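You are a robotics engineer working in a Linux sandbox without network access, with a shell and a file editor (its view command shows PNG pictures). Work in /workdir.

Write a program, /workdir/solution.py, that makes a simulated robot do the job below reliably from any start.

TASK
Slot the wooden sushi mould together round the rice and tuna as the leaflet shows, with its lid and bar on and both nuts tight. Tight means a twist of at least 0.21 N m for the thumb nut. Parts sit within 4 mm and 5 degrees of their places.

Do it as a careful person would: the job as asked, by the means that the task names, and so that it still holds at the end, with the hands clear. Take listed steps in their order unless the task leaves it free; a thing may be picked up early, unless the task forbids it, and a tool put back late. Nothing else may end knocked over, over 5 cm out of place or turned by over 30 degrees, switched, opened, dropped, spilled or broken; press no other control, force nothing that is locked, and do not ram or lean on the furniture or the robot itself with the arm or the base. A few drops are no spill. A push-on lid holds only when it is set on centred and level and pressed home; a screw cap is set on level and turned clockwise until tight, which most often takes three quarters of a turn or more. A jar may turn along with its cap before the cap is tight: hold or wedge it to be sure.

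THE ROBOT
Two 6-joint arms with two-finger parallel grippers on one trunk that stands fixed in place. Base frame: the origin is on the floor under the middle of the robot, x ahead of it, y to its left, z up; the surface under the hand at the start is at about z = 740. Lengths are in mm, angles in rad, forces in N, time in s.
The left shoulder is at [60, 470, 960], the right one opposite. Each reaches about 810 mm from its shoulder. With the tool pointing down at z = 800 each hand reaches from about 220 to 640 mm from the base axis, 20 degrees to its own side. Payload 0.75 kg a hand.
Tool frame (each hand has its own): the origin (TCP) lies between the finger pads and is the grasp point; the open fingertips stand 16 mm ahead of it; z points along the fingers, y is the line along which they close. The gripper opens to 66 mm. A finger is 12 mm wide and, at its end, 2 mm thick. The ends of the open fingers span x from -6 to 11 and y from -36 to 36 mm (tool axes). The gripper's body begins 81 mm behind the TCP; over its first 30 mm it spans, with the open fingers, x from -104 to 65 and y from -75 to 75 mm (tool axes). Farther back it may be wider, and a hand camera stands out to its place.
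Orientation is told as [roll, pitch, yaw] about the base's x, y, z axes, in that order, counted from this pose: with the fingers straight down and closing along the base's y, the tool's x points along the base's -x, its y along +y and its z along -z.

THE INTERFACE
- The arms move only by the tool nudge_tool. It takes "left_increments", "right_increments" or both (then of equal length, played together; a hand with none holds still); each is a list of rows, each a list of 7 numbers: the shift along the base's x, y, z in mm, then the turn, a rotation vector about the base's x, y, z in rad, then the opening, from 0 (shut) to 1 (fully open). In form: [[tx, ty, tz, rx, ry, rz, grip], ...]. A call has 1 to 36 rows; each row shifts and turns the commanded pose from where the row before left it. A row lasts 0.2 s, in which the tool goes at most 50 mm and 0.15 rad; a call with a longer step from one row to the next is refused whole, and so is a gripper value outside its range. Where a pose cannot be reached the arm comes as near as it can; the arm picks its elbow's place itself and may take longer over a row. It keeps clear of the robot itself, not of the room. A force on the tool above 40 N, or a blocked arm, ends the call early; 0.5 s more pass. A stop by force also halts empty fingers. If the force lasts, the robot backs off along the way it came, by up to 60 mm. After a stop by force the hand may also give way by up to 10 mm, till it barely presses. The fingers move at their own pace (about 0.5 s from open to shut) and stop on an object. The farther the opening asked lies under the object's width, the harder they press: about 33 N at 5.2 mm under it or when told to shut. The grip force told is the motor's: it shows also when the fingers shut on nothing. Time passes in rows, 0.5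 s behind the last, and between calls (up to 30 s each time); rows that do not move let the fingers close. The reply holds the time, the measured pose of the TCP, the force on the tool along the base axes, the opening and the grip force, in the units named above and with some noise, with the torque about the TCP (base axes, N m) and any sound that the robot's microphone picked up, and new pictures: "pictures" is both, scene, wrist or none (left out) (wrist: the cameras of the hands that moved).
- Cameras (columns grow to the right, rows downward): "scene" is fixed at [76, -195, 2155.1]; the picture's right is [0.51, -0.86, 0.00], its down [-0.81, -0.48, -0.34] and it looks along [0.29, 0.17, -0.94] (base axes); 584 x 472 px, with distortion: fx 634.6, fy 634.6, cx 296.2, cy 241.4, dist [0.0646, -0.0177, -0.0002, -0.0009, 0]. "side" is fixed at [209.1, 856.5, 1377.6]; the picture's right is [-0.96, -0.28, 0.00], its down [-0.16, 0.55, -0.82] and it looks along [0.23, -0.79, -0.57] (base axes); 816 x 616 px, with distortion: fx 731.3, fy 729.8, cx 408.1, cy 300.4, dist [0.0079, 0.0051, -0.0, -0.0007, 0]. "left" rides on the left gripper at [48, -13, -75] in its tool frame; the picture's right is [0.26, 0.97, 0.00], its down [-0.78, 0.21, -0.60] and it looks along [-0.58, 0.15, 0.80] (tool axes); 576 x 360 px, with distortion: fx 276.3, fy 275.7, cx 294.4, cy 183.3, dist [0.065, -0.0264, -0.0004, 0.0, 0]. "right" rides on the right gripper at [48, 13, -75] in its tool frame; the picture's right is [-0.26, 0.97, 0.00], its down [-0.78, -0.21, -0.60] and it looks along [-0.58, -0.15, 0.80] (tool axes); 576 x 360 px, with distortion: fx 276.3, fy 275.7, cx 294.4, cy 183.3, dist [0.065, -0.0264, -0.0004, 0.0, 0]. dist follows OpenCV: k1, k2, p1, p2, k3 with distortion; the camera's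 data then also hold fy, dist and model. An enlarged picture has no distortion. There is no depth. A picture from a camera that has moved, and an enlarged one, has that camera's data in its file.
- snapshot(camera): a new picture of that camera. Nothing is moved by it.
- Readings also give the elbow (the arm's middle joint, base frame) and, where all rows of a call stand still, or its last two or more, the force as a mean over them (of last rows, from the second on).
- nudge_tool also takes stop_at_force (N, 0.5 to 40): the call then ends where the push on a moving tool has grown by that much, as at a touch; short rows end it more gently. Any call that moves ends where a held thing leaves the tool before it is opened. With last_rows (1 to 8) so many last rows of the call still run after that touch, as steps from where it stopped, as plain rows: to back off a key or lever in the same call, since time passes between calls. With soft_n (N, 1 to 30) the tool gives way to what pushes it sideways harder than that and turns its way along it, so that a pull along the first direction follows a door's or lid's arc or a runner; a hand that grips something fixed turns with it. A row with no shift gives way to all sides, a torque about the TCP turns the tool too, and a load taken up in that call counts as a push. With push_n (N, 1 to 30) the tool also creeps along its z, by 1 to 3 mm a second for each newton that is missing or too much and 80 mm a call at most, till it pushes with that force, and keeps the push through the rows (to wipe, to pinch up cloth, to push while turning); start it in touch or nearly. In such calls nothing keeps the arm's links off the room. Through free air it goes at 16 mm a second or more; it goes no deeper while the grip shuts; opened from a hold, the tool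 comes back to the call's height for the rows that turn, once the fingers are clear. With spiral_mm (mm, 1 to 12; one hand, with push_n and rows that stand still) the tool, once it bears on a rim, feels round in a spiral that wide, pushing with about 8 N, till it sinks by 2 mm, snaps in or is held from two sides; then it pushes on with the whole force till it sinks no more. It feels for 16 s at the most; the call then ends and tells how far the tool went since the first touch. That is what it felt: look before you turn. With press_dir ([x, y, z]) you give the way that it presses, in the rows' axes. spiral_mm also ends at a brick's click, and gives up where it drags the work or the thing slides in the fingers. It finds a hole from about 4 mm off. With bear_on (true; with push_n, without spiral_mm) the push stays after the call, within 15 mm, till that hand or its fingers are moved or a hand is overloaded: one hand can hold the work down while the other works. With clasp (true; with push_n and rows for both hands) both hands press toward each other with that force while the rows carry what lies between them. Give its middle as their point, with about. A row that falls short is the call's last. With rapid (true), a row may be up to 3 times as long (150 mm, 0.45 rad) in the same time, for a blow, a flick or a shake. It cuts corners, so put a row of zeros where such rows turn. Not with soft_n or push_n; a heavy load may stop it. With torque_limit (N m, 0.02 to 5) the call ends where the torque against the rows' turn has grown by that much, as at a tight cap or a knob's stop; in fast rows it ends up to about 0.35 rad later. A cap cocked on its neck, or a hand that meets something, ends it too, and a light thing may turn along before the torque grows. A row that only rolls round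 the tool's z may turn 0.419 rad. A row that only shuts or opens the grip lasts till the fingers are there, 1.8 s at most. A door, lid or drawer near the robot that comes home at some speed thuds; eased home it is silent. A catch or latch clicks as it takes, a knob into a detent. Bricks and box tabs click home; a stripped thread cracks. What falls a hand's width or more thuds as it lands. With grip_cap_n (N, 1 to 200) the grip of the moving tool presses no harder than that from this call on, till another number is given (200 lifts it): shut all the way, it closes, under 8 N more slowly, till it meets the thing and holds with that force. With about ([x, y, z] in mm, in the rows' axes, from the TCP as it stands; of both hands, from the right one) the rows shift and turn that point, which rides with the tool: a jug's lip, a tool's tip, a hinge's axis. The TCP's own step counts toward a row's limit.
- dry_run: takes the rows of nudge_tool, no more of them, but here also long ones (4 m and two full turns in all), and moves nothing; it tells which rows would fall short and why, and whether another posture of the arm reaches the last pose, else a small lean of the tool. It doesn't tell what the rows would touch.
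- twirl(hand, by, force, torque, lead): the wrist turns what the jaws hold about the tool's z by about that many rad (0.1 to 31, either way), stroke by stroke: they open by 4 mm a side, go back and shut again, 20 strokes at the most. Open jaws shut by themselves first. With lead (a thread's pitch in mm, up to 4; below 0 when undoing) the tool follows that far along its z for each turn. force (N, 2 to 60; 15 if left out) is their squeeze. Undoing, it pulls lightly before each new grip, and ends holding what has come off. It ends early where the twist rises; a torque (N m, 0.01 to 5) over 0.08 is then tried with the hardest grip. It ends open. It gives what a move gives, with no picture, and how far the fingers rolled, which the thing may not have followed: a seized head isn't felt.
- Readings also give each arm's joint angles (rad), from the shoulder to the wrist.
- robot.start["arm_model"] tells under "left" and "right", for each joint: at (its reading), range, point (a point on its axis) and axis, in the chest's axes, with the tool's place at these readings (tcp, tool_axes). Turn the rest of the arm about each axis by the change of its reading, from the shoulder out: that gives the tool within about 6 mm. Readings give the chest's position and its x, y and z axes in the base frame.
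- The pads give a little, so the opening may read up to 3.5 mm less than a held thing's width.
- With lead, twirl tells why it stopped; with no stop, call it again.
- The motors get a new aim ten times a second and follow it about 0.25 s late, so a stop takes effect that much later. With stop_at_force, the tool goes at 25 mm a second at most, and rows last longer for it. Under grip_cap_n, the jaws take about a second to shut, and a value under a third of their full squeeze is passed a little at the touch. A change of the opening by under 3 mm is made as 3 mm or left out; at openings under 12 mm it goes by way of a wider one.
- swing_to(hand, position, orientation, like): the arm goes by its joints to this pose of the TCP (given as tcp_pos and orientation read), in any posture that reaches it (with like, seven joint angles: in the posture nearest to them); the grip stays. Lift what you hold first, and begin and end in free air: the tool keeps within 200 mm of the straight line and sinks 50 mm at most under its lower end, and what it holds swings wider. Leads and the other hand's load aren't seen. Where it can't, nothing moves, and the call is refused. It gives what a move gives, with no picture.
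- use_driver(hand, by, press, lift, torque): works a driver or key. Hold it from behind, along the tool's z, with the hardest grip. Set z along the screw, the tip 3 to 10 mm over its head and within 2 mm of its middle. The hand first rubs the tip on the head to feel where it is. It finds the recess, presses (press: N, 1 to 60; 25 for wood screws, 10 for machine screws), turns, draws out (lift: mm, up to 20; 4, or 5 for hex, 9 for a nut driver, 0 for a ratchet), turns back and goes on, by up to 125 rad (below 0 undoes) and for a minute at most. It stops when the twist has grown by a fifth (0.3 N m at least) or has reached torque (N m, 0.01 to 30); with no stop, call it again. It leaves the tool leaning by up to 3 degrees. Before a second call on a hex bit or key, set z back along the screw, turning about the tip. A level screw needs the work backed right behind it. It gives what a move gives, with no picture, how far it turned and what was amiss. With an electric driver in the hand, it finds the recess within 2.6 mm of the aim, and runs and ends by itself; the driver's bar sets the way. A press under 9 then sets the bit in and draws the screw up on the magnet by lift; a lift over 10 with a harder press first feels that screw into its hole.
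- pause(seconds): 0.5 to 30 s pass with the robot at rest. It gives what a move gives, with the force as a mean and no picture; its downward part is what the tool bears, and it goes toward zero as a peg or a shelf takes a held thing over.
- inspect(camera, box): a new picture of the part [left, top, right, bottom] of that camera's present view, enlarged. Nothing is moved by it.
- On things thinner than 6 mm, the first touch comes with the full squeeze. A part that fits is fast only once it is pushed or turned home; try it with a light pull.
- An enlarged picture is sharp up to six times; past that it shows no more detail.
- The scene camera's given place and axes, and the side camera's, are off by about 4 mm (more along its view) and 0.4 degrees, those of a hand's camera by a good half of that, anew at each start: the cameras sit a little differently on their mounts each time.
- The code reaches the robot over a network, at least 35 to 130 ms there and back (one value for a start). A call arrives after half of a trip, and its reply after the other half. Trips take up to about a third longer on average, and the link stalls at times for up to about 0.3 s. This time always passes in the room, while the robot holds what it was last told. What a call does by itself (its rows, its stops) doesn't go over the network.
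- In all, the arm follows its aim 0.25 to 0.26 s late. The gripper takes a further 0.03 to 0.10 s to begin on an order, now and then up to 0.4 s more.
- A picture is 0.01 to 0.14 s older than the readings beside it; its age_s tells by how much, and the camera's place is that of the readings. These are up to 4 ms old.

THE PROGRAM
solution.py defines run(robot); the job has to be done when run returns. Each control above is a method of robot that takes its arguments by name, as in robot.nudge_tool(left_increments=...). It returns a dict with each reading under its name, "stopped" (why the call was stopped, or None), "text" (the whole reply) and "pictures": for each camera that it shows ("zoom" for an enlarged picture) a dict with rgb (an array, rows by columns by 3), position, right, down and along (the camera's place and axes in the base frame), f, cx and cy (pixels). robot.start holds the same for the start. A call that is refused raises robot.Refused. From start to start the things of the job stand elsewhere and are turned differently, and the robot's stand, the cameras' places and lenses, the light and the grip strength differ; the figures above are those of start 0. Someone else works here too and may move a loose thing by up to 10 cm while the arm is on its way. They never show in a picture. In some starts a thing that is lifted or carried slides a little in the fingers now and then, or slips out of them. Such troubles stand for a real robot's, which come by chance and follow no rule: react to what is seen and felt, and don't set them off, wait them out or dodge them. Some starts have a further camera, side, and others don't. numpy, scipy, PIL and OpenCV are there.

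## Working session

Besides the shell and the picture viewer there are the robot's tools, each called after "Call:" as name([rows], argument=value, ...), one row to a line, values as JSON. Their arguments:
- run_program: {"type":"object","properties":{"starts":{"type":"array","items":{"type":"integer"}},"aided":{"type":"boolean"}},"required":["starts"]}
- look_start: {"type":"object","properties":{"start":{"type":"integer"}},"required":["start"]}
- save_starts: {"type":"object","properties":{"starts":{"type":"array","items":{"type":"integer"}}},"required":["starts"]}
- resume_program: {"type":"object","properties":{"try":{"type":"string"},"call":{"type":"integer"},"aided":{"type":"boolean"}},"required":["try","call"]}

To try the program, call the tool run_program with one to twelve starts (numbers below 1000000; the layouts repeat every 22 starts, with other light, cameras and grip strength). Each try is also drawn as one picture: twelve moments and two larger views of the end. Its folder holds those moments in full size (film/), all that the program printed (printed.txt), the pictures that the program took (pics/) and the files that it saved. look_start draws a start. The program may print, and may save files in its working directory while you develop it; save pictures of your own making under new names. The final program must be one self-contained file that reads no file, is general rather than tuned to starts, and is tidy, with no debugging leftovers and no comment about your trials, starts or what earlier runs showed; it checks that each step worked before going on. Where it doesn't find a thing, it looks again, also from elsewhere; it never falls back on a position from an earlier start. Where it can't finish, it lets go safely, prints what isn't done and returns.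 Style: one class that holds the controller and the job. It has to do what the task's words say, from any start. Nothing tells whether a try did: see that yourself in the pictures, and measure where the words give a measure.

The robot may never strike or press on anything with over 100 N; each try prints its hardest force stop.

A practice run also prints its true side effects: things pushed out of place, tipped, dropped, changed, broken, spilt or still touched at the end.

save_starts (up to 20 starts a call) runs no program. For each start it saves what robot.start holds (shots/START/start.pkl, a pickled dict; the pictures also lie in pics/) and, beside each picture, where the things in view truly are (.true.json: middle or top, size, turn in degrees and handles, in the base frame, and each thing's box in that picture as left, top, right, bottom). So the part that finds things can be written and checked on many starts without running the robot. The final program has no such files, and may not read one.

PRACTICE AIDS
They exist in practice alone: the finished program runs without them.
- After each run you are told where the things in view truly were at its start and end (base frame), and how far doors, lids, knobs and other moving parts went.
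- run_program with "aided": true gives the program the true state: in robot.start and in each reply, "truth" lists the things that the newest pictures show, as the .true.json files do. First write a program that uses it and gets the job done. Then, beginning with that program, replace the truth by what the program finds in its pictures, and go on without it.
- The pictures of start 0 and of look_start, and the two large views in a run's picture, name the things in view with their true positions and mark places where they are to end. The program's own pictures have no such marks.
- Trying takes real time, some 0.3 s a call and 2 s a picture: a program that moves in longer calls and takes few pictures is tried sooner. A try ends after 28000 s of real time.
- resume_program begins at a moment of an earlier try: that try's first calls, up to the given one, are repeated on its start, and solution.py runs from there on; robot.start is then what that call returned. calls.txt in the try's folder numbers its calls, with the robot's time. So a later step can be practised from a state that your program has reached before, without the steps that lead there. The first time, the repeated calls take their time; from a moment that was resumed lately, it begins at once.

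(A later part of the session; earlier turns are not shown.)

View /workdir/runs/042_start204/film.png

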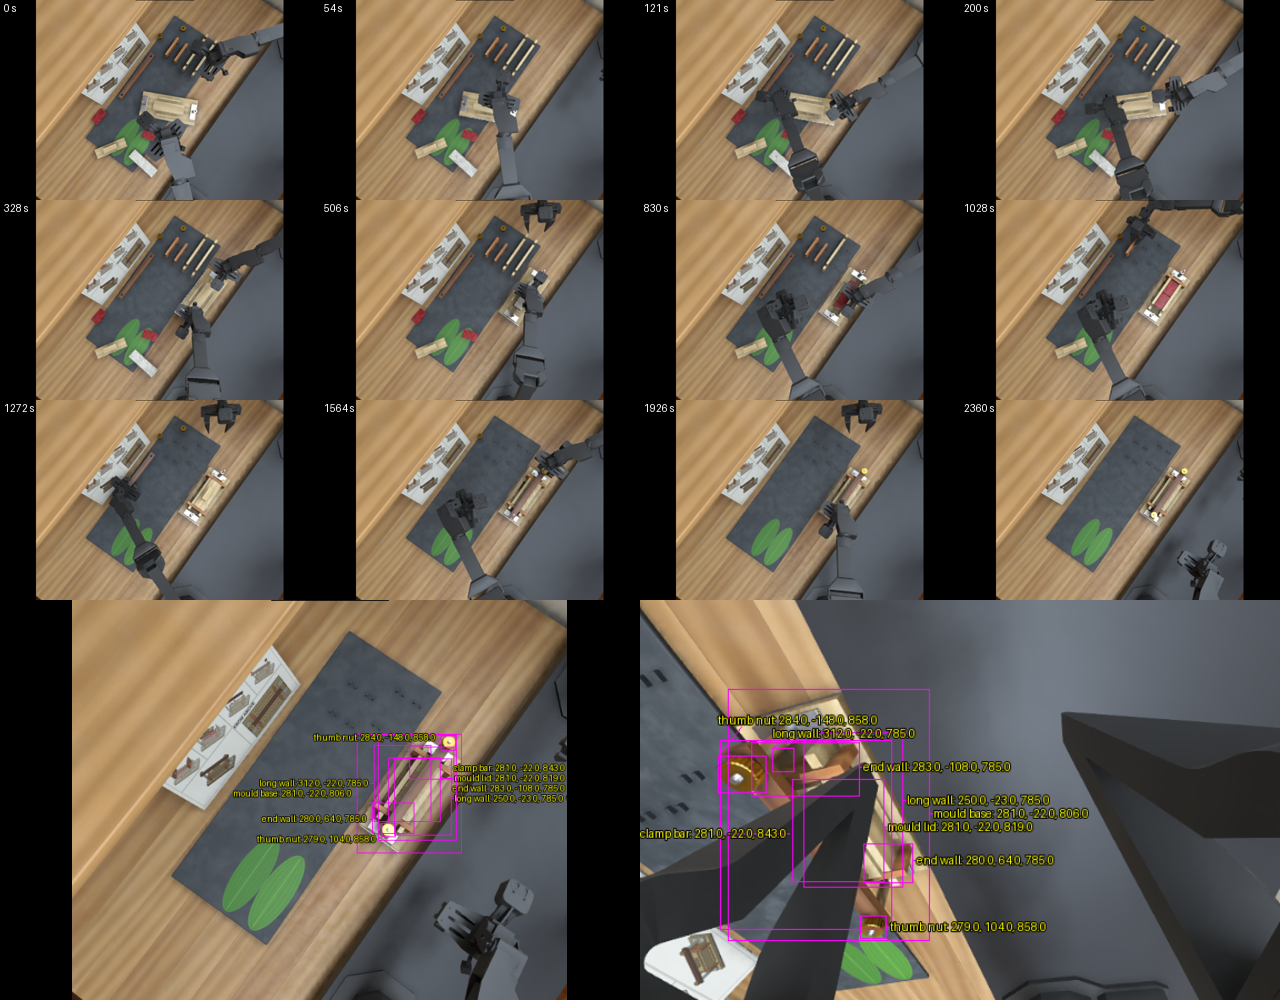

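View /workdir/runs/042_start207/film.png

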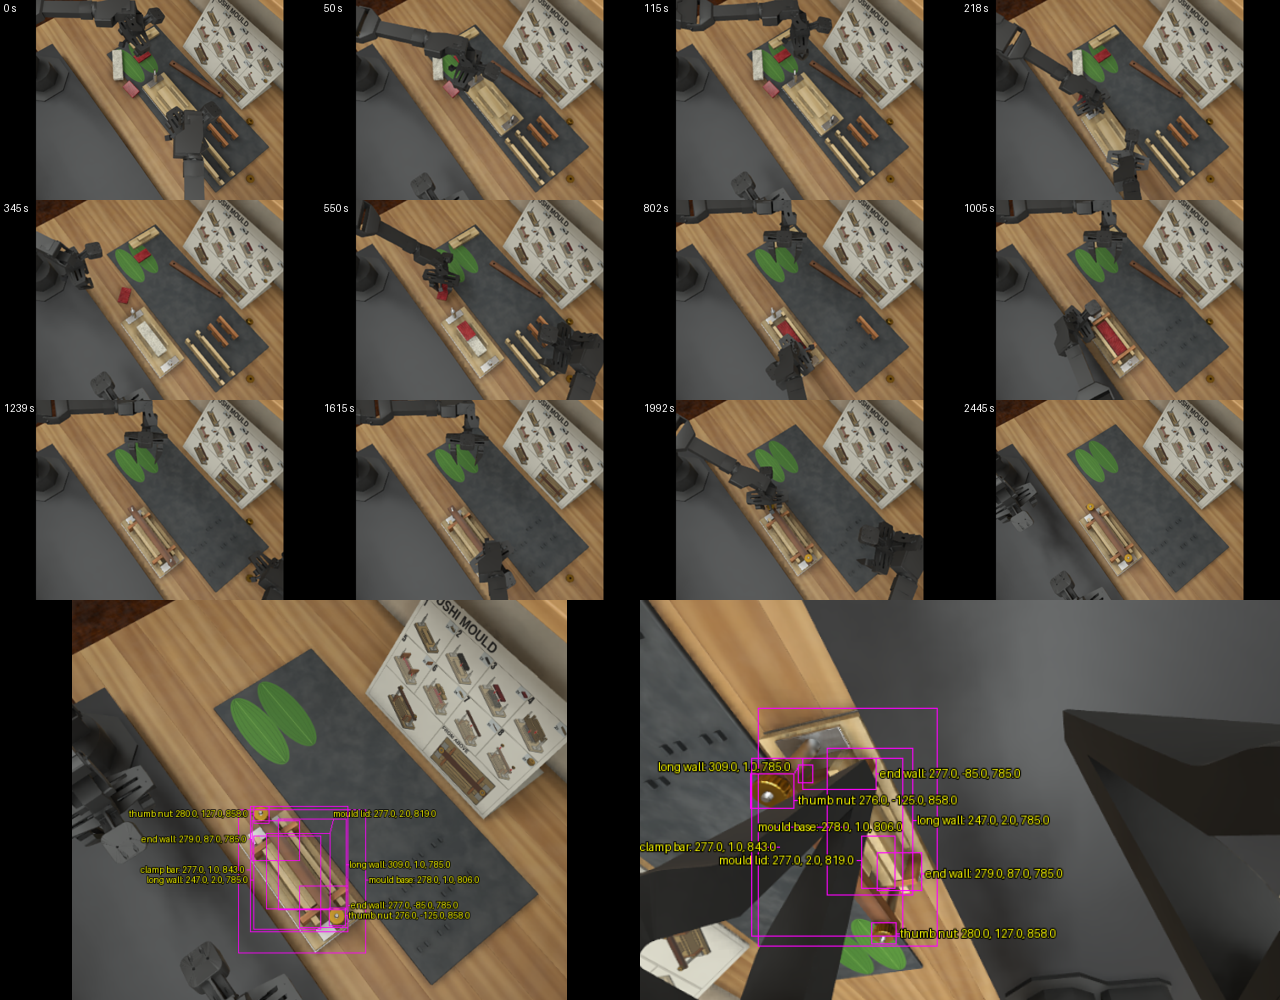

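```bash
cd /workdir/runs; for r in 042_start204 042_start207; do echo $r; ls $r/pics | tail -4; cat $r/pics/$(ls $r/pics | grep json | tail -1); echo; awk '$2>1500{printf "%s:%d%s ", $1,$2,substr($4,1,1)}' $r/calls.txt | fold -w 220 | head -40; done
```

```text
042_start204
996_zoom.json
996_zoom.png
999_zoom.json
999_zoom.png
{"position": [298.3, 59.5, 980.2], "right": [-0.9289, -0.3688, 0.0342], "down": [-0.2786, 0.7566, 0.5916], "along": [-0.2441, 0.54, -0.8055], "f": 280.6, "cx": 292.8, "cy": 182.1, "age_s": 0.042}
802:1503n 803:1505n 804:1506n 805:1514n 806:1516n 807:1519n 808:1521n 809:1533n 810:1535n 811:1536n 812:1544n 813:1545n 814:1549n 815:1551n 816:1561n 817:1563n 818:1565n 819:1573n 820:1574n 821:1578n 822:1580n 823:1592n 
824:1594n 825:1595n 826:1603n 827:1604n 828:1607n 829:1610n 830:1620n 831:1621n 832:1622n 833:1630n 834:1632n 835:1635n 836:1638n 837:1639n 838:1640n 839:1642n 840:1644n 841:1645s 842:1645i 843:1645i 844:1649n 845:1652n 
846:1655n 847:1657n 848:1658n 849:1660n 850:1661n 851:1662n 852:1663n 853:1664n 854:1666n 855:1667n 856:1668n 857:1669n 858:1670p 859:1671p 860:1672n 861:1673p 862:1675n 863:1676p 864:1677p 865:1678n 866:1680n 867:1681n 
868:1681i 869:1682i 870:1682i 871:1683n 872:1691n 873:1692n 874:1692i 875:1693n 876:1694n 877:1697n 878:1697i 879:1701n 880:1701i 881:1703n 882:1706n 883:1706i 884:1706i 885:1713n 886:1713i 887:1713i 888:1716n 889:1717i 
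890:1717i 891:1718n 892:1719n 893:1719i 894:1719i 895:1720n 896:1723n 897:1724n 898:1724i 899:1724i 900:1732n 901:1735n 902:1736n 903:1744n 904:1744i 905:1745n 906:1747n 907:1750n 908:1750i 909:1753n 910:1753i 911:1755n 
912:1757n 913:1757i 914:1758i 915:1764n 916:1764i 917:1764i 918:1764i 919:1768n 920:1768i 921:1768i 922:1769n 923:1771n 924:1772n 925:1773n 926:1773i 927:1773i 928:1773i 929:1775n 930:1777n 931:1778n 932:1778i 933:1778i 
934:1780n 935:1781n 936:1781i 937:1785n 938:1788n 939:1795n 940:1797n 941:1798n 942:1806n 943:1808n 944:1811n 945:1814n 946:1817n 947:1825n 948:1826n 949:1828n 950:1835n 951:1837n 952:1840n 953:1843n 954:1851n 955:1853n 
956:1854n 957:1862n 958:1863n 959:1867n 960:1869n 961:1878n 962:1880n 963:1881n 964:1889n 965:1890n 966:1893n 967:1896n 968:1899n 969:1907n 970:1909n 971:1910n 972:1918n 973:1920n 974:1923n 975:1926n 976:1929n 977:1937n 
978:1938n 979:1939n 980:1947n 981:1949n 982:1952n 983:1955n 984:1964n 985:1965n 986:1967n 987:1974n 988:1976n 989:1979n 990:1982n 991:1983n 992:1984n 993:1986n 994:1988n 995:1989s 996:1989i 997:1989i 998:1993n 999:1996n 
1000:1999n 1001:2001n 1002:2003n 1003:2004n 1004:2005n 1005:2006n 1006:2007n 1007:2008n 1008:2010n 1009:2011n 1010:2012n 1011:2013n 1012:2014n 1013:2016n 1014:2017n 1015:2018n 1016:2019n 1017:2020n 1018:2023n 1019:2027n 
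1020:2029n 1021:2030n 1022:2031n 1023:2033n 1024:2034n 1025:2035n 1026:2036n 1027:2037n 1028:2038n 1029:2040n 1030:2041n 1031:2042n 1032:2043n 1033:2044n 1034:2046n 1035:2047n 1036:2048n 1037:2051n 1038:2053n 1039:2055n 
1040:2056n 1041:2057n 1042:2058n 1043:2059n 1044:2060n 1045:2062n 1046:2063n 1047:2064n 1048:2065n 1049:2066n 1050:2068n 1051:2069n 1052:2070p 1053:2071n 1054:2072n 1055:2073n 1056:2077n 1057:2079n 1058:2081n 1059:2082n 
1060:2084n 1061:2086n 1062:2087s 1063:2087i 1064:2087i 1065:2091n 1066:2094n 1067:2097n 1068:2100n 1069:2103n 1070:2104n 1071:2105n 1072:2106n 1073:2107n 1074:2109n 1075:2110n 1076:2111n 1077:2112n 1078:2113n 1079:2114n 
1080:2116n 1081:2117n 1082:2118n 1083:2119n 1084:2120n 1085:2122n 1086:2125n 1087:2127n 1088:2128n 1089:2129n 1090:2131n 1091:2132p 1092:2133n 1093:2134n 1094:2135n 1095:2136n 1096:2138n 1097:2139n 1098:2140n 1099:2141n 
1100:2142n 1101:2143n 1102:2145n 1103:2146n 1104:2147n 1105:2150n 1106:2153n 1107:2154n 1108:2155n 1109:2156n 1110:2157n 1111:2158n 1112:2160n 1113:2161n 1114:2162n 1115:2163n 1116:2164n 1117:2166n 1118:2167n 1119:2168n 
1120:2169n 1121:2170n 1122:2171n 1123:2175n 1124:2177n 1125:2179n 1126:2180n 1127:2182n 1128:2184n 1129:2185s 1130:2185i 1131:2185i 1132:2186n 1133:2188n 1134:2189n 1135:2196n 1136:2204n 1137:2204i 1138:2204i 1139:2212n 
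1140:2213n 1141:2221n 1142:2222n 1143:2222i 1144:2222i 1145:2222i 1146:2230n 1147:2238n 1148:2238i 1149:2243n 1150:2248n 1151:2248i 1152:2249i 1153:2250i 1154:2250i 1155:2250i 1156:2256n 1157:2261n 1158:2269n 1159:2269n 
1160:2271n 1161:2278n 1162:2279n 1163:2279i 1164:2283n 1165:2285n 1166:2287n 1167:2288n 1168:2290n 1169:2292n 1170:2293s 1171:2293i 1172:2293i 1173:2297n 1174:2300n 1175:2303n 1176:2305n 1177:2307n 1178:2308n 1179:2309n 
1180:2310n 1181:2311n 1182:2313n 1183:2314n 1184:2315n 1185:2316n 1186:2317n 1187:2318n 1188:2320n 1189:2321n 1190:2322n 1191:2323n 1192:2324n 1193:2328n 1194:2330n 1195:2331n 1196:2332n 1197:2333n 1198:2335p 1199:2336p 
1200:2337n 1201:2339n 1202:2340n 1203:2340i 1204:2341i 1205:2341i 1206:2342n 1207:2344n 1208:2345n 1209:2351n 1210:2359n 042_start207
994_zoom.json
994_zoom.png
995_zoom.json
995_zoom.png
{"position": [262.5, 67.6, 980.2], "right": [-0.9808, 0.1908, 0.0403], "down": [0.1813, 0.8159, 0.5491], "along": [0.0718, 0.5459, -0.8347], "f": 280.6, "cx": 292.8, "cy": 182.1, "age_s": 0.021}
764:1502n 765:1505n 766:1508n 767:1511n 768:1523n 769:1524n 770:1526n 771:1533n 772:1535n 773:1538n 774:1541n 775:1552n 776:1554n 777:1555n 778:1563n 779:1564n 780:1567n 781:1570n 782:1580n 783:1582n 784:1583n 785:1591n 
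786:1593n 787:1596n 788:1599n 789:1602n 790:1612n 791:1613n 792:1615n 793:1622n 794:1624n 795:1627n 796:1630n 797:1631n 798:1632n 799:1634n 800:1636n 801:1637s 802:1637i 803:1637i 804:1641n 805:1644n 806:1647n 807:1649n 
808:1651n 809:1652n 810:1653n 811:1654n 812:1655n 813:1657n 814:1658n 815:1659n 816:1660n 817:1661n 818:1662n 819:1664n 820:1665n 821:1666n 822:1667n 823:1668n 824:1671n 825:1674n 826:1675n 827:1676n 828:1677n 829:1679n 
830:1680n 831:1681n 832:1682p 833:1683p 834:1684n 835:1686n 836:1688n 837:1688i 838:1688i 839:1688i 840:1689n 841:1697n 842:1699n 843:1699i 844:1701n 845:1702n 846:1705n 847:1705i 848:1708n 849:1708i 850:1711n 851:1713n 
852:1713i 853:1713i 854:1720n 855:1720i 856:1720i 857:1724n 858:1724i 859:1724i 860:1725n 861:1726n 862:1726i 863:1726i 864:1727n 865:1729n 866:1731n 867:1731i 868:1731i 869:1739n 870:1742n 871:1743n 872:1748n 873:1748i 
874:1749n 875:1751n 876:1754n 877:1754i 878:1757n 879:1757i 880:1759n 881:1761n 882:1761i 883:1762i 884:1770n 885:1778n 886:1779n 887:1779i 888:1780i 889:1780i 890:1783n 891:1783i 892:1783i 893:1787n 894:1787i 895:1787i 
896:1788n 897:1789n 898:1790n 899:1792n 900:1792i 901:1792i 902:1792i 903:1793n 904:1795n 905:1797n 906:1797i 907:1797i 908:1798n 909:1800n 910:1800i 911:1803n 912:1806n 913:1817n 914:1819n 915:1820n 916:1828n 917:1829n 
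918:1833n 919:1836n 920:1839n 921:1842n 922:1845n 923:1849n 924:1851n 925:1853n 926:1854n 927:1856n 928:1857n 929:1858s 930:1858i 931:1859i 932:1862n 933:1865n 934:1869n 935:1871n 936:1872n 937:1873n 938:1875n 939:1876n 
940:1877n 941:1878n 942:1879n 943:1880n 944:1882n 945:1883n 946:1884n 947:1885n 948:1887n 949:1888n 950:1889n 951:1890n 952:1893n 953:1896n 954:1897n 955:1898n 956:1899n 957:1900n 958:1901n 959:1903n 960:1904n 961:1905n 
962:1906n 963:1907n 964:1909n 965:1910n 966:1911n 967:1912n 968:1913n 969:1914n 970:1918n 971:1920n 972:1921n 973:1922n 974:1924n 975:1925n 976:1926n 977:1927n 978:1928n 979:1929n 980:1931n 981:1932n 982:1933n 983:1934n 
984:1935n 985:1936n 986:1938n 987:1939n 988:1942n 989:1945n 990:1953n 991:1954n 992:1955n 993:1963n 994:1965n 995:1968n 996:1971n 997:1981n 998:1983n 999:1984n 1000:1992n 1001:1993n 1002:1997n 1003:1999n 1004:2010n 1005:
2011n 1006:2013n 1007:2020n 1008:2022n 1009:2025n 1010:2028n 1011:2038n 1012:2040n 1013:2041n 1014:2049n 1015:2050n 1016:2054n 1017:2056n 1018:2067n 1019:2069n 1020:2070n 1021:2078n 1022:2079n 1023:2083n 1024:2086n 1025:
2089n 1026:2099n 1027:2100n 1028:2101n 1029:2109n 1030:2111n 1031:2114n 1032:2116n 1033:2118n 1034:2119n 1035:2121n 1036:2123n 1037:2124s 1038:2124i 1039:2124i 1040:2127n 1041:2131n 1042:2134n 1043:2137n 1044:2139n 1045:
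2140n 1046:2142n 1047:2143n 1048:2144n 1049:2145n 1050:2146n 1051:2148n 1052:2149n 1053:2150n 1054:2151n 1055:2152n 1056:2153n 1057:2155n 1058:2156n 1059:2157n 1060:2158n 1061:2161n 1062:2164n 1063:2165n 1064:2166n 1065:
2167n 1066:2168n 1067:2169p 1068:2170p 1069:2172n 1070:2173n 1071:2174p 1072:2175p 1073:2176n 1074:2177n 1075:2178n 1076:2180n 1077:2181n 1078:2182n 1079:2183n 1080:2184n 1081:2186n 1082:2187n 1083:2190n 1084:2192n 1085:
2194n 1086:2195n 1087:2196n 1088:2197n 1089:2198n 1090:2199n 1091:2201n 1092:2202n 1093:2203n 1094:2204n 1095:2205n 1096:2206n 1097:2208n 1098:2209n 1099:2210n 1100:2211n 1101:2214n 1102:2217n 1103:2219n 1104:2220n 1105:
2222n 1106:2223n 1107:2224s 1108:2224i 1109:2225i 1110:2226n 1111:2228n 1112:2229n 1113:2235n 1114:2243n 1115:2243i 1116:2243i 1117:2251n 1118:2259n 1119:2260n 1120:2260i 1121:2260i 1122:2260i 1123:2262n 1124:2269n 1125:
2272n 1126:2272i 1127:2274n 1128:2275n 1129:2278n 1130:2278i 1131:2279n 1132:2281n 1133:2282n 1134:2289n 1135:2297n 1136:2297i 1137:2301n 1138:2307n 1139:2307i 1140:2307i 1141:2308i 1142:2308i 1143:2308i 1144:2320n 1145:
2323n 1146:2323i 1147:2331n 1148:2339n 1149:2339i 1150:2339i 1151:2339i 1152:2341n 1153:2349n 1154:2352n 1155:2352i 1156:2356n 1157:2358n 1158:2360n 1159:2361n 1160:2363n 1161:2365n 1162:2366s 1163:2366i 1164:2366i 1165:
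2369n 1166:2373n 1167:2375n 1168:2376n 1169:2377n 1170:2378n 1171:2380n 1172:2381n 1173:2382n 1174:2383n 1175:2384n 1176:2386n 1177:2387n 1178:2388n 1179:2389n 1180:2390n 1181:2391n 1182:2393n 1183:2394n 1184:2397n 1185:
2400n 1186:2402n 1187:2404n 1188:2405n 1189:2406n 1190:2407n 1191:2408p 1192:2409p 1193:2410n 1194:2412p 1195:2413n 1196:2414n 1197:2415p 1198:2416p 1199:2417n 1200:2418p 1201:2420n 1202:2421p 1203:2422p 1204:2423n 1205:
2425n 1206:2426n 1207:2426i 1208:2427i 1209:2427i 1210:2428n 1211:2430n 1212:2431n 1213:2437n 1214:2445n 
```

```bash
cd /workdir; cp solution.py dev/clean_v042.py; cat > dev/exp9.py <<'E'
import numpy as np
from scipy.spatial.transform import Rotation
DOWN=np.diag([-1.,1,-1]); ARM='left'
def run(robot):
    r=robot.start; f=open('log.txt','w')
    def z(r): return (Rotation.from_euler('xyz',r[ARM+'_orientation']).as_matrix()@DOWN)[:,2]
    def show(tag,r):
        T=r.get('truth') or []
        t=[(x['name'][-4:],x['centre'],x['yaw']) for x in T if x['name']=='mould base' or x['name']=='thumb nut' and x['centre'][1]>0] if r.get('pictures') else ''
        print(tag,'tw %.3f'%np.dot(r[ARM+'_moment'],z(r)),'q6 %.3f'%r[ARM+'_joint angles'][6],'gap',r[ARM+'_finger_gap'],'F',r[ARM+'_gripper_force'],r[ARM+'_contact_force'],r[ARM+'_moment'],t,file=f,flush=True)
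    def step(a,g,pic=False):
        return robot.nudge_tool(**{ARM+'_increments':[[0,0,0,*(a*z(r)).tolist(),g],[0]*6+[g],[0]*6+[g]]},**({'pictures':'wrist'} if pic else {}))
    print(r['text'],file=f)
    r=step(0,0,True); show('start',r)
    for i in range(40):
        r=step(.014,0,i%4==3); show('cw %d'%i,r)
    for i in range(4):
        r=robot.pause(seconds=.5); show('pause',r)
    for i in range(10):
        r=step(.06,0,i%3==0); show('CW %d'%i,r)
    r=step(0,.7,True); show('open',r)
    for i in range(14):
        r=step(.014,.7); show('free cw',r)
    for i in range(8):
        r=step(-.014,.7); show('free ccw',r)
E
cat > solution.py <<'E'
import sys; sys.path.insert(0,'/workdir/dev')
from exp9 import run
E
```

```text
(no output)
```

Call:
resume_program(try="042_start204", call=1002, aided=true)

```text
start 204: the program ran to its end; ended at 2097 s after 78 calls; force stops 0; side effects: none; picture: runs/043_start204/film.png
truly, at the start (base frame, mm): mould base middle [396.0, 139.0, 815.0], turned -154.0 degrees; rice bar middle [336.0, 437.0, 760.0], turned -6.0 degrees; tuna slice middle [659.0, 385.0, 752.0], turned -94.0 degrees; tuna slice middle [390.0, 308.0, 754.0], turned 16.0 degrees; long wall middle [398.0, -173.0, 774.0], turned -89.0 degrees; long wall middle [453.0, -172.0, 774.0], turned -89.0 degrees; end wall middle [512.0, -125.0, 774.0], turned -89.0 degrees; end wall middle [567.0, -124.0, 774.0], turned -89.0 degrees; mould lid middle [511.0, 473.0, 765.0], turned -121.0 degrees; clamp bar middle [631.0, 100.0, 756.0], turned 90.0 degrees; thumb nut middle [583.0, -249.0, 757.0], turned -109.0 degrees; thumb nut middle [658.0, -142.0, 757.0], turned 1.0 degrees; black cutting board middle [507.0, 109.0,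 748.0], turned -89.0 degrees
truly, at the end (base frame, mm): mould base middle [285.0, -24.0, 806.0], turned -90.0 degrees; rice bar middle [284.0, -26.0, 780.0], turned 90.0 degrees; tuna slice middle [285.0, -63.0, 797.0], turned -90.0 degrees; tuna slice middle [285.0, 14.0, 797.0], turned -90.0 degrees; long wall middle [254.0, -24.0, 785.0], turned 90.0 degrees; long wall middle [316.0, -24.0, 785.0], turned -90.0 degrees; end wall middle [284.0, -110.0, 785.0], turned 179.0 degrees; end wall middle [285.0, 62.0, 785.0], turned 180.0 degrees; mould lid middle [285.0, -23.0, 819.0], turned -90.0 degrees; clamp bar middle [285.0, -24.0, 843.0], turned 90.0 degrees; thumb nut middle [284.0, -150.0, 858.0], turned -22.0 degrees; thumb nut middle [285.0, 102.0, 858.0], turned 85.0 degrees; black cutting board middle [507.0, 109.0, 748.0], turned -89.0 degrees
```

```bash
cd /workdir; cp dev/clean_v042.py solution.py; cut -c1-230 runs/043_start204/log.txt
```

```text
time: 2003.0
left_tcp_pos: [277.5, 102.6, 870.0]
left_orientation: [0.014, 0.023, 1.084]
left_contact_force: [0.3, 0.4, 4.0]
left_mean force: [0.79, -0.44, 4.4]
left_moment: [-0.01, 0.13, 0.13]
left_finger_gap: 29.0
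left_gripper_force: 27.2
left_joint angles: [1.025, 0.377, 0.0, 1.709, 0.031, 1.058, 2.091]
left_elbow: [146.0, 329.0, 1217.0]
right_tcp_pos: [415.4, -237.1, 969.2]
right_orientation: [0.15, -0.454, 2.128]
right_contact_force: [0.2, -0.4, -0.7]
right_mean force: [0.13, -0.12, 0.27]
right_moment: [-0.01, 0.03, 0.0]
right_finger_gap: 65.8
right_gripper_force: 0.1
right_joint angles: [0.389, 0.389, 0.0, 1.41, 0.414, 1.583, -1.819]
right_elbow: [216.1, -405.9, 1214.9]
left joints allow a turn about the tool's z of: [5.061, -0.873]
chest position: [-0.1, -0.1, 959.9]
chest axes: [[1.0, 0.0, 0.0], [0.0, 1.0, 0.0], [0.0, 0.0, 1.0]]
start tw -0.093 q6 2.091 gap 29.0 F 26.7 [1.6, -0.4, 4.7] [0.03, 0.18, 0.09] [('base', [282.0, -23.0, 806.0], -89.0), (' nut', [279.0, 103.0, 858.0], 89.0)]
cw 0 tw -0.128 q6 2.080 gap 29.0 F 27.3 [0.7, -0.5, 2.9] [-0.04, -0.06, 0.13] 
cw 1 tw -0.113 q6 2.068 gap 29.0 F 26.9 [0.7, -1.2, 4.5] [0.09, 0.05, 0.11] 
cw 2 tw -0.119 q6 2.056 gap 29.0 F 26.7 [1.0, -0.7, 2.0] [-0.06, 0.0, 0.12] 
cw 3 tw -0.039 q6 2.026 gap 28.7 F 26.2 [0.5, -0.4, 2.5] [-0.04, 0.03, 0.04] [('base', [282.0, -23.0, 806.0], -89.0), (' nut', [279.0, 103.0, 858.0], 89.0)]
cw 4 tw -0.012 q6 2.014 gap 28.7 F 25.3 [1.5, -2.5, 3.0] [0.06, 0.07, 0.01] 
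cw 5 tw -0.042 q6 2.002 gap 28.4 F 25.3 [0.9, -2.1, 3.2] [0.06, 0.06, 0.04] 
cw 6 tw -0.029 q6 1.993 gap 28.4 F 25.7 [1.1, -1.8, 2.5] [-0.03, -0.03, 0.03] 
cw 7 tw -0.108 q6 1.976 gap 28.4 F 25.2 [0.2, -1.3, 2.8] [-0.06, -0.05, 0.11] [('base', [282.0, -23.0, 806.0], -89.0), (' nut', [279.0, 103.0, 858.0], 89.0)]
cw 8 tw -0.119 q6 1.969 gap 28.4 F 25.3 [0.8, -1.2, 3.0] [-0.04, -0.01, 0.12] 
cw 9 tw -0.119 q6 1.957 gap 28.4 F 25.1 [0.1, -1.5, 3.4] [-0.03, -0.04, 0.12] 
cw 10 tw -0.138 q6 1.943 gap 28.4 F 25.5 [0.3, -1.7, 3.0] [-0.07, -0.04, 0.14] 
cw 11 tw -0.189 q6 1.932 gap 28.4 F 25.1 [1.1, -0.9, 3.7] [-0.02, -0.07, 0.19] [('base', [282.0, -23.0, 806.0], -89.0), (' nut', [279.0, 103.0, 858.0], 89.0)]
cw 12 tw -0.219 q6 1.923 gap 28.4 F 25.0 [0.6, -0.3, 2.6] [-0.03, -0.03, 0.22] 
cw 13 tw -0.169 q6 1.913 gap 28.4 F 24.9 [1.2, -0.9, 3.3] [-0.01, -0.06, 0.17] 
cw 14 tw -0.249 q6 1.895 gap 28.4 F 25.2 [-0.5, -1.4, 2.6] [-0.02, -0.04, 0.25] 
cw 15 tw -0.234 q6 1.885 gap 28.4 F 25.3 [2.4, -5.6, 2.5] [0.15, 0.05, 0.23] [('base', [282.0, -23.0, 806.0], -89.0), (' nut', [279.0, 103.0, 858.0], 89.0)]
cw 16 tw -0.270 q6 1.876 gap 28.4 F 25.3 [0.6, -1.0, 3.1] [0.0, 0.0, 0.27] 
cw 17 tw -0.288 q6 1.862 gap 28.4 F 25.4 [0.3, -0.3, 2.2] [-0.02, -0.1, 0.29] 
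cw 18 tw -0.335 q6 1.850 gap 28.4 F 25.3 [-0.1, -0.3, 1.3] [-0.13, -0.16, 0.34] 
cw 19 tw -0.336 q6 1.841 gap 28.4 F 25.2 [0.0, -0.9, -0.1] [-0.08, -0.14, 0.34] [('base', [282.0, -23.0, 806.0], -89.0), (' nut', [279.0, 103.0, 858.0], 88.0)]
cw 20 tw -0.330 q6 1.831 gap 28.4 F 25.7 [-0.2, -0.5, 2.4] [0.03, -0.05, 0.33] 
cw 21 tw -0.389 q6 1.815 gap 28.4 F 25.4 [-0.1, -0.8, 2.5] [-0.01, -0.05, 0.39] 
cw 22 tw -0.377 q6 1.798 gap 28.4 F 25.2 [0.0, -0.2, 3.0] [-0.06, -0.07, 0.38] 
cw 23 tw -0.308 q6 1.785 gap 28.7 F 26.1 [0.2, -0.1, 2.3] [-0.03, -0.06, 0.31] [('base', [282.0, -23.0, 806.0], -89.0), (' nut', [279.0, 103.0, 858.0], 88.0)]
cw 24 tw -0.305 q6 1.761 gap 28.7 F 26.0 [2.2, -4.7, 3.4] [0.17, 0.06, 0.3] 
cw 25 tw -0.284 q6 1.749 gap 28.7 F 26.1 [0.6, -1.1, 0.9] [-0.12, -0.17, 0.29] 
cw 26 tw -0.283 q6 1.733 gap 28.7 F 25.8 [-0.2, -0.7, 1.5] [-0.14, -0.19, 0.29] 
cw 27 tw -0.280 q6 1.719 gap 28.7 F 25.6 [1.9, -4.7, 2.6] [0.03, -0.05, 0.28] [('base', [282.0, -23.0, 806.0], -89.0), (' nut', [279.0, 103.0, 858.0], 87.0)]
cw 28 tw -0.253 q6 1.698 gap 28.7 F 26.9 [-0.8, -1.8, -0.4] [-0.14, -0.18, 0.26] 
cw 29 tw -0.241 q6 1.684 gap 28.7 F 26.5 [-0.5, -2.1, 0.5] [-0.17, -0.19, 0.25] 
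cw 30 tw -0.238 q6 1.670 gap 29.0 F 27.1 [-0.5, -1.9, 3.2] [-0.01, -0.08, 0.24] 
cw 31 tw -0.213 q6 1.655 gap 29.0 F 26.2 [2.2, -4.9, 3.4] [0.1, -0.01, 0.21] [('base', [282.0, -23.0, 806.0], -89.0), (' nut', [279.0, 103.0, 858.0], 87.0)]
cw 32 tw -0.246 q6 1.635 gap 29.0 F 26.5 [-0.1, -1.5, 3.3] [-0.04, -0.14, 0.25] 
cw 33 tw -0.196 q6 1.623 gap 29.0 F 26.9 [-0.9, -2.1, 3.4] [-0.03, -0.13, 0.2] 
cw 34 tw -0.050 q6 1.590 gap 28.7 F 24.8 [-0.8, -0.2, 2.4] [-0.28, -0.11, 0.06] 
cw 35 tw -0.013 q6 1.578 gap 28.4 F 25.5 [-1.9, 0.7, 3.1] [-0.17, -0.15, 0.02] [('base', [282.0, -23.0, 806.0], -89.0), (' nut', [279.0, 103.0, 858.0], 87.0)]
cw 36 tw 0.019 q6 1.562 gap 28.1 F 24.6 [1.2, -4.8, 7.4] [0.27, 0.14, -0.03] 
cw 37 tw -0.032 q6 1.548 gap 28.1 F 24.1 [-3.0, 2.3, 2.8] [-0.15, -0.18, 0.04] 
cw 38 tw -0.032 q6 1.536 gap 28.1 F 24.5 [1.0, -5.5, 7.9] [0.31, 0.11, 0.02] 
cw 39 tw -0.033 q6 1.524 gap 28.1 F 25.0 [1.8, -5.0, 7.3] [0.32, 0.15, 0.02] [('base', [282.0, -23.0, 806.0], -89.0), (' nut', [279.0, 103.0, 858.0], 87.0)]
pause tw -0.082 q6 1.524 gap 28.1 F 24.3 [0.9, -5.3, 7.5] [0.3, 0.12, 0.07] 
pause tw -0.071 q6 1.524 gap 28.1 F 23.4 [1.0, -3.6, 6.6] [0.24, 0.16, 0.06] 
pause tw -0.063 q6 1.524 gap 28.1 F 23.9 [1.2, -4.5, 6.4] [0.3, 0.17, 0.05] 
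pause tw -0.063 q6 1.524 gap 28.1 F 23.9 [1.3, -4.5, 6.6] [0.31, 0.15, 0.05] 
CW 0 tw -0.151 q6 1.473 gap 27.8 F 23.6 [-1.7, -1.6, 6.6] [0.04, -0.04, 0.15] [('base', [282.0, -23.0, 806.0], -89.0), (' nut', [279.0, 103.0, 858.0], 87.0)]
CW 1 tw -0.185 q6 1.415 gap 27.8 F 23.6 [-2.9, 0.3, 6.1] [-0.07, -0.12, 0.19] 
CW 2 tw -0.082 q6 1.333 gap 27.3 F 22.1 [-4.7, 4.1, 4.9] [-0.21, 0.03, 0.09] 
CW 3 tw -0.122 q6 1.281 gap 26.7 F 25.9 [-6.2, 4.0, 1.8] [-0.12, -0.19, 0.13] [('base', [282.0, -23.0, 806.0], -89.0), (' nut', [280.0, 103.0, 858.0], 86.0)]
CW 4 tw 0.010 q6 1.208 gap 26.1 F 23.9 [-3.4, 1.7, 8.4] [0.03, -0.07, -0.01] 
CW 5 tw -0.056 q6 1.154 gap 25.2 F 22.2 [-4.6, 4.9, 7.1] [-0.06, -0.09, 0.06] 
CW 6 tw -0.008 q6 1.093 gap 24.6 F 26.0 [-1.8, 0.5, 10.3] [0.34, 0.1, -0.01] [('base', [282.0, -23.0, 806.0], -89.0), (' nut', [280.0, 103.0, 858.0], 86.0)]
CW 7 tw -0.196 q6 1.047 gap 24.4 F 25.4 [-6.4, 6.2, 8.9] [-0.05, -0.14, 0.2] 
CW 8 tw -0.249 q6 0.995 gap 24.1 F 25.0 [-5.9, 5.0, 8.2] [0.01, -0.13, 0.25] 
CW 9 tw 0.036 q6 0.899 gap 18.8 F 24.2 [-4.4, 3.6, 6.5] [0.07, -0.03, -0.04] [('base', [285.0, -24.0, 806.0], -90.0), (' nut', [285.0, 102.0, 858.0], 85.0)]
open tw -0.031 q6 0.897 gap 45.8 F 0.1 [-2.2, 4.0, 0.5] [0.19, 0.13, 0.02] [('base', [285.0, -24.0, 806.0], -90.0), (' nut', [285.0, 102.0, 858.0], 85.0)]
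free cw tw -0.023 q6 0.890 gap 45.8 F 0.1 [0.9, -0.5, 2.0] [0.19, 0.2, 0.01] 
free cw tw -0.062 q6 0.876 gap 45.8 F 0.1 [-0.2, 0.2, 1.4] [0.19, 0.16, 0.05] 
free cw tw -0.057 q6 0.864 gap 45.8 F 0.0 [-2.0, 4.5, -0.1] [-0.25, -0.08, 0.07] 
free cw tw -0.046 q6 0.850 gap 45.8 F 0.0 [-1.8, 2.5, -1.2] [-0.25, -0.1, 0.06] 
free cw tw -0.046 q6 0.836 gap 45.8 F 0.0 [-4.3, 6.5, -0.5] [-0.25, -0.12, 0.06] 
free cw tw -0.028 q6 0.819 gap 45.8 F 0.1 [-3.9, 6.0, -0.4] [-0.22, -0.11, 0.04] 
free cw tw -0.026 q6 0.805 gap 45.8 F 0.0 [-4.3, 7.4, -0.9] [-0.24, -0.16, 0.04] 
free cw tw -0.023 q6 0.792 gap 45.8 F 0.1 [0.0, -0.6, 1.5] [0.21, 0.18, 0.01] 
free cw tw -0.046 q6 0.778 gap 45.8 F 0.0 [-4.3, 4.7, -0.4] [-0.26, -0.11, 0.06] 
free cw tw -0.033 q6 0.764 gap 45.8 F 0.0 [0.2, -0.1, 0.7] [0.21, 0.19, 0.02] 
free cw tw -0.018 q6 0.752 gap 45.8 F 0.0 [-2.3, 3.3, -0.4] [-0.23, -0.1, 0.03] 
free cw tw -0.037 q6 0.730 gap 45.8 F 0.0 [-1.9, 2.6, 0.9] [-0.05, -0.01, 0.04] 
free cw tw -0.035 q6 0.716 gap 45.8 F 0.1 [-2.5, 3.7, 0.2] [-0.11, 0.0, 0.04] 
free cw tw -0.055 q6 0.702 gap 45.8 F 0.1 [-1.8, 2.8, 0.0] [-0.09, -0.02, 0.06] 
free ccw tw -0.010 q6 0.709 gap 45.8 F 0.0 [-1.3, 2.5, 0.4] [-0.01, 0.0, 0.01] 
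free ccw tw -0.014 q6 0.721 gap 45.8 F 0.1 [-0.4, 1.8, 0.1] [0.06, 0.07, 0.01] 
free ccw tw -0.034 q6 0.735 gap 45.8 F 0.0 [-1.9, 2.0, 0.5] [0.04, 0.07, 0.03] 
free ccw tw -0.023 q6 0.749 gap 45.8 F 0.1 [-1.1, 0.3, 1.5] [0.04, 0.07, 0.02] 
free ccw tw -0.063 q6 0.764 gap 45.8 F 0.0 [-1.0, 1.8, -1.0] [-0.14, 0.0, 0.07] 
free ccw tw -0.001 q6 0.780 gap 45.8 F 0.1 [-1.4, 2.3, 0.6] [0.02, 0.02, 0.0] 
free ccw tw -0.032 q6 0.794 gap 45.8 F 0.1 [-1.1, 1.5, 0.4] [0.01, 0.08, 0.03] 
free ccw tw 0.019 q6 0.810 gap 45.8 F 0.0 [-1.4, 2.6, 1.0] [-0.01, 0.06, -0.02] 
```

```bash
cd /workdir; for r in runs/042_start2*; do awk -v r=$r '{k=substr($4,1,1); if($1>3&&k=="s")s=s" |"$1; if(k=="p")s=s" p"} END{print r, s}' $r/calls.txt; done
cat > dev/exp9.py <<'E'
import numpy as np
from scipy.spatial.transform import Rotation
DOWN=np.diag([-1.,1,-1]); ARM='left'
def run(robot):
    r=robot.start; f=open('log.txt','w')
    def R(r): return Rotation.from_euler('xyz',r[ARM+'_orientation']).as_matrix()@DOWN
    def rows(rs,**k): return robot.nudge_tool(**{ARM+'_increments':[[float(x) for x in a] for a in rs]},**k)
    R0,P0=R(r),np.array(r[ARM+'_tcp_pos']); z=R0[:,2]; turned=0
    for dx,ph in [(0,0),(0,.15),(0,.3),(-2,0),(-2,.15),(-2,.3),(-3.5,0),(-3.5,.15),(-3.5,.3),(1.5,0),(1.5,.15)]:
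        r=rows([[0]*6+[.7]]*4)
        r=rows([[0,0,0,*((ph-turned)/6*z),.7]]*6+[[0]*6+[.7]]); turned=ph
        goal=P0+R(r)[:,0]*dx
        for i in range(7):
            miss=goal-r[ARM+'_tcp_pos']
            if np.abs(miss[:2]).max()<.5 and abs(miss[2])<1.2: break
            r=rows([[0,0,5,0,0,0,.7]]*3+[[*(.8*miss),0,0,0,.7]]+[[0,0,-1.5,0,0,0,.7]]*10)
        at=R(r).T@(r[ARM+'_tcp_pos']-P0)
        r=rows([[0]*7]*8,grip_cap_n=200); tw=[];g=[r[ARM+'_finger_gap']]
        for i in range(32):
            r=rows([[0,0,0,*(.014*z),0],[0]*7,[0]*7]); turned+=.014
            tw.append(round(-100*np.dot(r[ARM+'_moment'],R(r)[:,2]))); g.append(r[ARM+'_finger_gap'])
        print(dx,ph,at.round(1),'gap',g[::8],'\n   ',*tw,file=f,flush=True)
    r=rows([[0]*6+[.7]]*4)
E
cat > solution.py <<'E'
import sys; sys.path.insert(0,'/workdir/dev')
from exp9 import run
E
```

```text
runs/042_start200  |789 p p |937 p p
runs/042_start201  |708 p p |855 p p p
runs/042_start202  |661 p p |726 |838 p p p p p
runs/042_start203  |676 p p p p |827 p p
runs/042_start204  |124 |126 |841 p p p p p |995 p |1062 p |1129 |1170 p p
runs/042_start205  |119 |272 |765 p p p p p |921 p p p
runs/042_start206  |631 p p |777 p p p p
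runs/042_start207  |210 |655 |801 p p |929 |1037 p p p p |1107 |1162 p p p p p p p p
runs/042_start208  |743 p p p p |908 p p p p
runs/042_start209  |433 |636 p p |784 p p p p
runs/042_start210  |95 |97 |627 p p |768 p p p p
runs/042_start211  |618 p p p |773 p p
```

Call:
resume_program(try="042_start204", call=1002, aided=true)

```text
start 204: the program ran to its end; ended at 2623 s after 427 calls; force stops 0; side effects: none; picture: runs/044_start204/film.png
truly, at the start (base frame, mm): mould base middle [396.0, 139.0, 815.0], turned -154.0 degrees; rice bar middle [336.0, 437.0, 760.0], turned -6.0 degrees; tuna slice middle [659.0, 385.0, 752.0], turned -94.0 degrees; tuna slice middle [390.0, 308.0, 754.0], turned 16.0 degrees; long wall middle [398.0, -173.0, 774.0], turned -89.0 degrees; long wall middle [453.0, -172.0, 774.0], turned -89.0 degrees; end wall middle [512.0, -125.0, 774.0], turned -89.0 degrees; end wall middle [567.0, -124.0, 774.0], turned -89.0 degrees; mould lid middle [511.0, 473.0, 765.0], turned -121.0 degrees; clamp bar middle [631.0, 100.0, 756.0], turned 90.0 degrees; thumb nut middle [583.0, -249.0, 757.0], turned -109.0 degrees; thumb nut middle [658.0, -142.0, 757.0], turned 1.0 degrees; black cutting board middle [507.0, 109.0, 748.0], turned -89.0 degrees
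truly, at the end (base frame, mm): mould base middle [282.0, -22.0, 806.0], turned -89.0 degrees; long wall middle [251.0, -22.0, 785.0], turned 91.0 degrees; long wall middle [313.0, -22.0, 785.0], turned -90.0 degrees; end wall middle [283.0, -108.0, 785.0], turned -180.0 degrees; end wall middle [281.0, 64.0, 785.0], turned -179.0 degrees; mould lid middle [281.0, -21.0, 819.0], turned -89.0 degrees; clamp bar middle [282.0, -22.0, 843.0], turned 91.0 degrees; thumb nut middle [283.0, -148.0, 858.0], turned -20.0 degrees; thumb nut middle [280.0, 104.0, 858.0], turned 75.0 degrees; black cutting board middle [507.0, 109.0, 748.0], turned -89.0 degrees
```

```bash
cd /workdir; cp dev/clean_v042.py solution.py; cat runs/044_start204/log.txt
```

```text
0 0 [-0.1  0.3  0.7] gap [29.0, 28.4, 28.4, 28.7, 29.0] 
    8 11 13 3 3 3 7 7 12 14 12 18 20 19 22 26 28 32 31 34 35 36 36 34 33 31 31 30 28 29 25 22
0 0.15 [-0.1  0.1  0.2] gap [28.4, 28.4, 28.4, 28.7, 27.8] 
    9 11 12 15 17 17 18 24 24 28 28 30 32 29 36 31 27 25 37 27 21 28 23 31 -1 -2 10 6 6 7 5 6
0 0.3 [ 0.3  0.1 -0.3] gap [28.4, 28.4, 28.4, 27.8, 27.8] 
    11 15 25 29 33 34 30 24 29 28 22 24 36 20 1 0 5 3 11 6 7 3 6 10 10 15 26 22 16 31 20 32
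-2 0 [-2.6  0.5  0. ] gap [29.0, 29.0, 28.4, 28.4, 28.7] 
    9 21 20 22 18 21 13 15 18 13 13 13 10 4 4 1 10 10 10 21 22 23 31 31 34 39 37 45 40 39 39 39
-2 0.15 [-1.9 -0.3 -1.2] gap [29.0, 28.4, 28.4, 28.7, 29.0] 
    7 10 6 9 10 2 6 13 12 17 15 19 26 31 34 35 33 37 38 38 39 46 33 31 30 27 28 23 35 23 25 26
-2 0.3 [-2.3 -0.2  0.2] gap [28.4, 28.4, 28.7, 29.0, 28.1] 
    13 13 19 15 24 29 31 32 34 35 40 38 35 36 30 38 26 28 29 36 25 23 28 24 -1 -3 3 3 6 10 9 11
-3.5 0 [-3.9 -0.1 -0.1] gap [29.0, 29.0, 29.0, 28.4, 28.4] 
    6 17 25 29 27 25 22 22 23 21 26 20 24 18 16 20 17 15 12 15 10 6 -8 12 14 17 17 23 28 31 35 35
-3.5 0.15 [-3.7 -0.4  0.2] gap [29.0, 29.0, 28.4, 28.4, 29.0] 
    7 13 14 9 8 8 9 8 10 9 7 7 4 8 12 19 20 31 27 30 33 34 39 44 38 39 41 35 38 31 31 31
-3.5 0.3 [-3.2 -0.1 -0.9] gap [28.7, 28.4, 28.7, 29.0, 29.0] 
    4 2 1 11 13 15 16 20 24 27 35 36 37 39 43 37 37 35 35 29 30 31 27 33 30 25 26 22 21 22 15 20
1.5 0 [ 1.7  0.1 -0. ] gap [28.4, 28.1, 27.3, 27.0, 26.4] 
    17 21 24 26 27 22 -3 5 7 1 0 7 5 2 3 7 6 7 16 25 17 17 23 30 2 12 15 25 25 18 15 22
1.5 0.15 [ 1.4  0.2 -0.5] gap [28.7, 27.8, 27.8, 26.7, 25.2] 
    1 0 5 9 15 4 6 10 10 11 18 19 16 22 27 25 30 -2 13 15 22 3 19 17 18 26 -4 -6 -9 -5 -2 -3
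```

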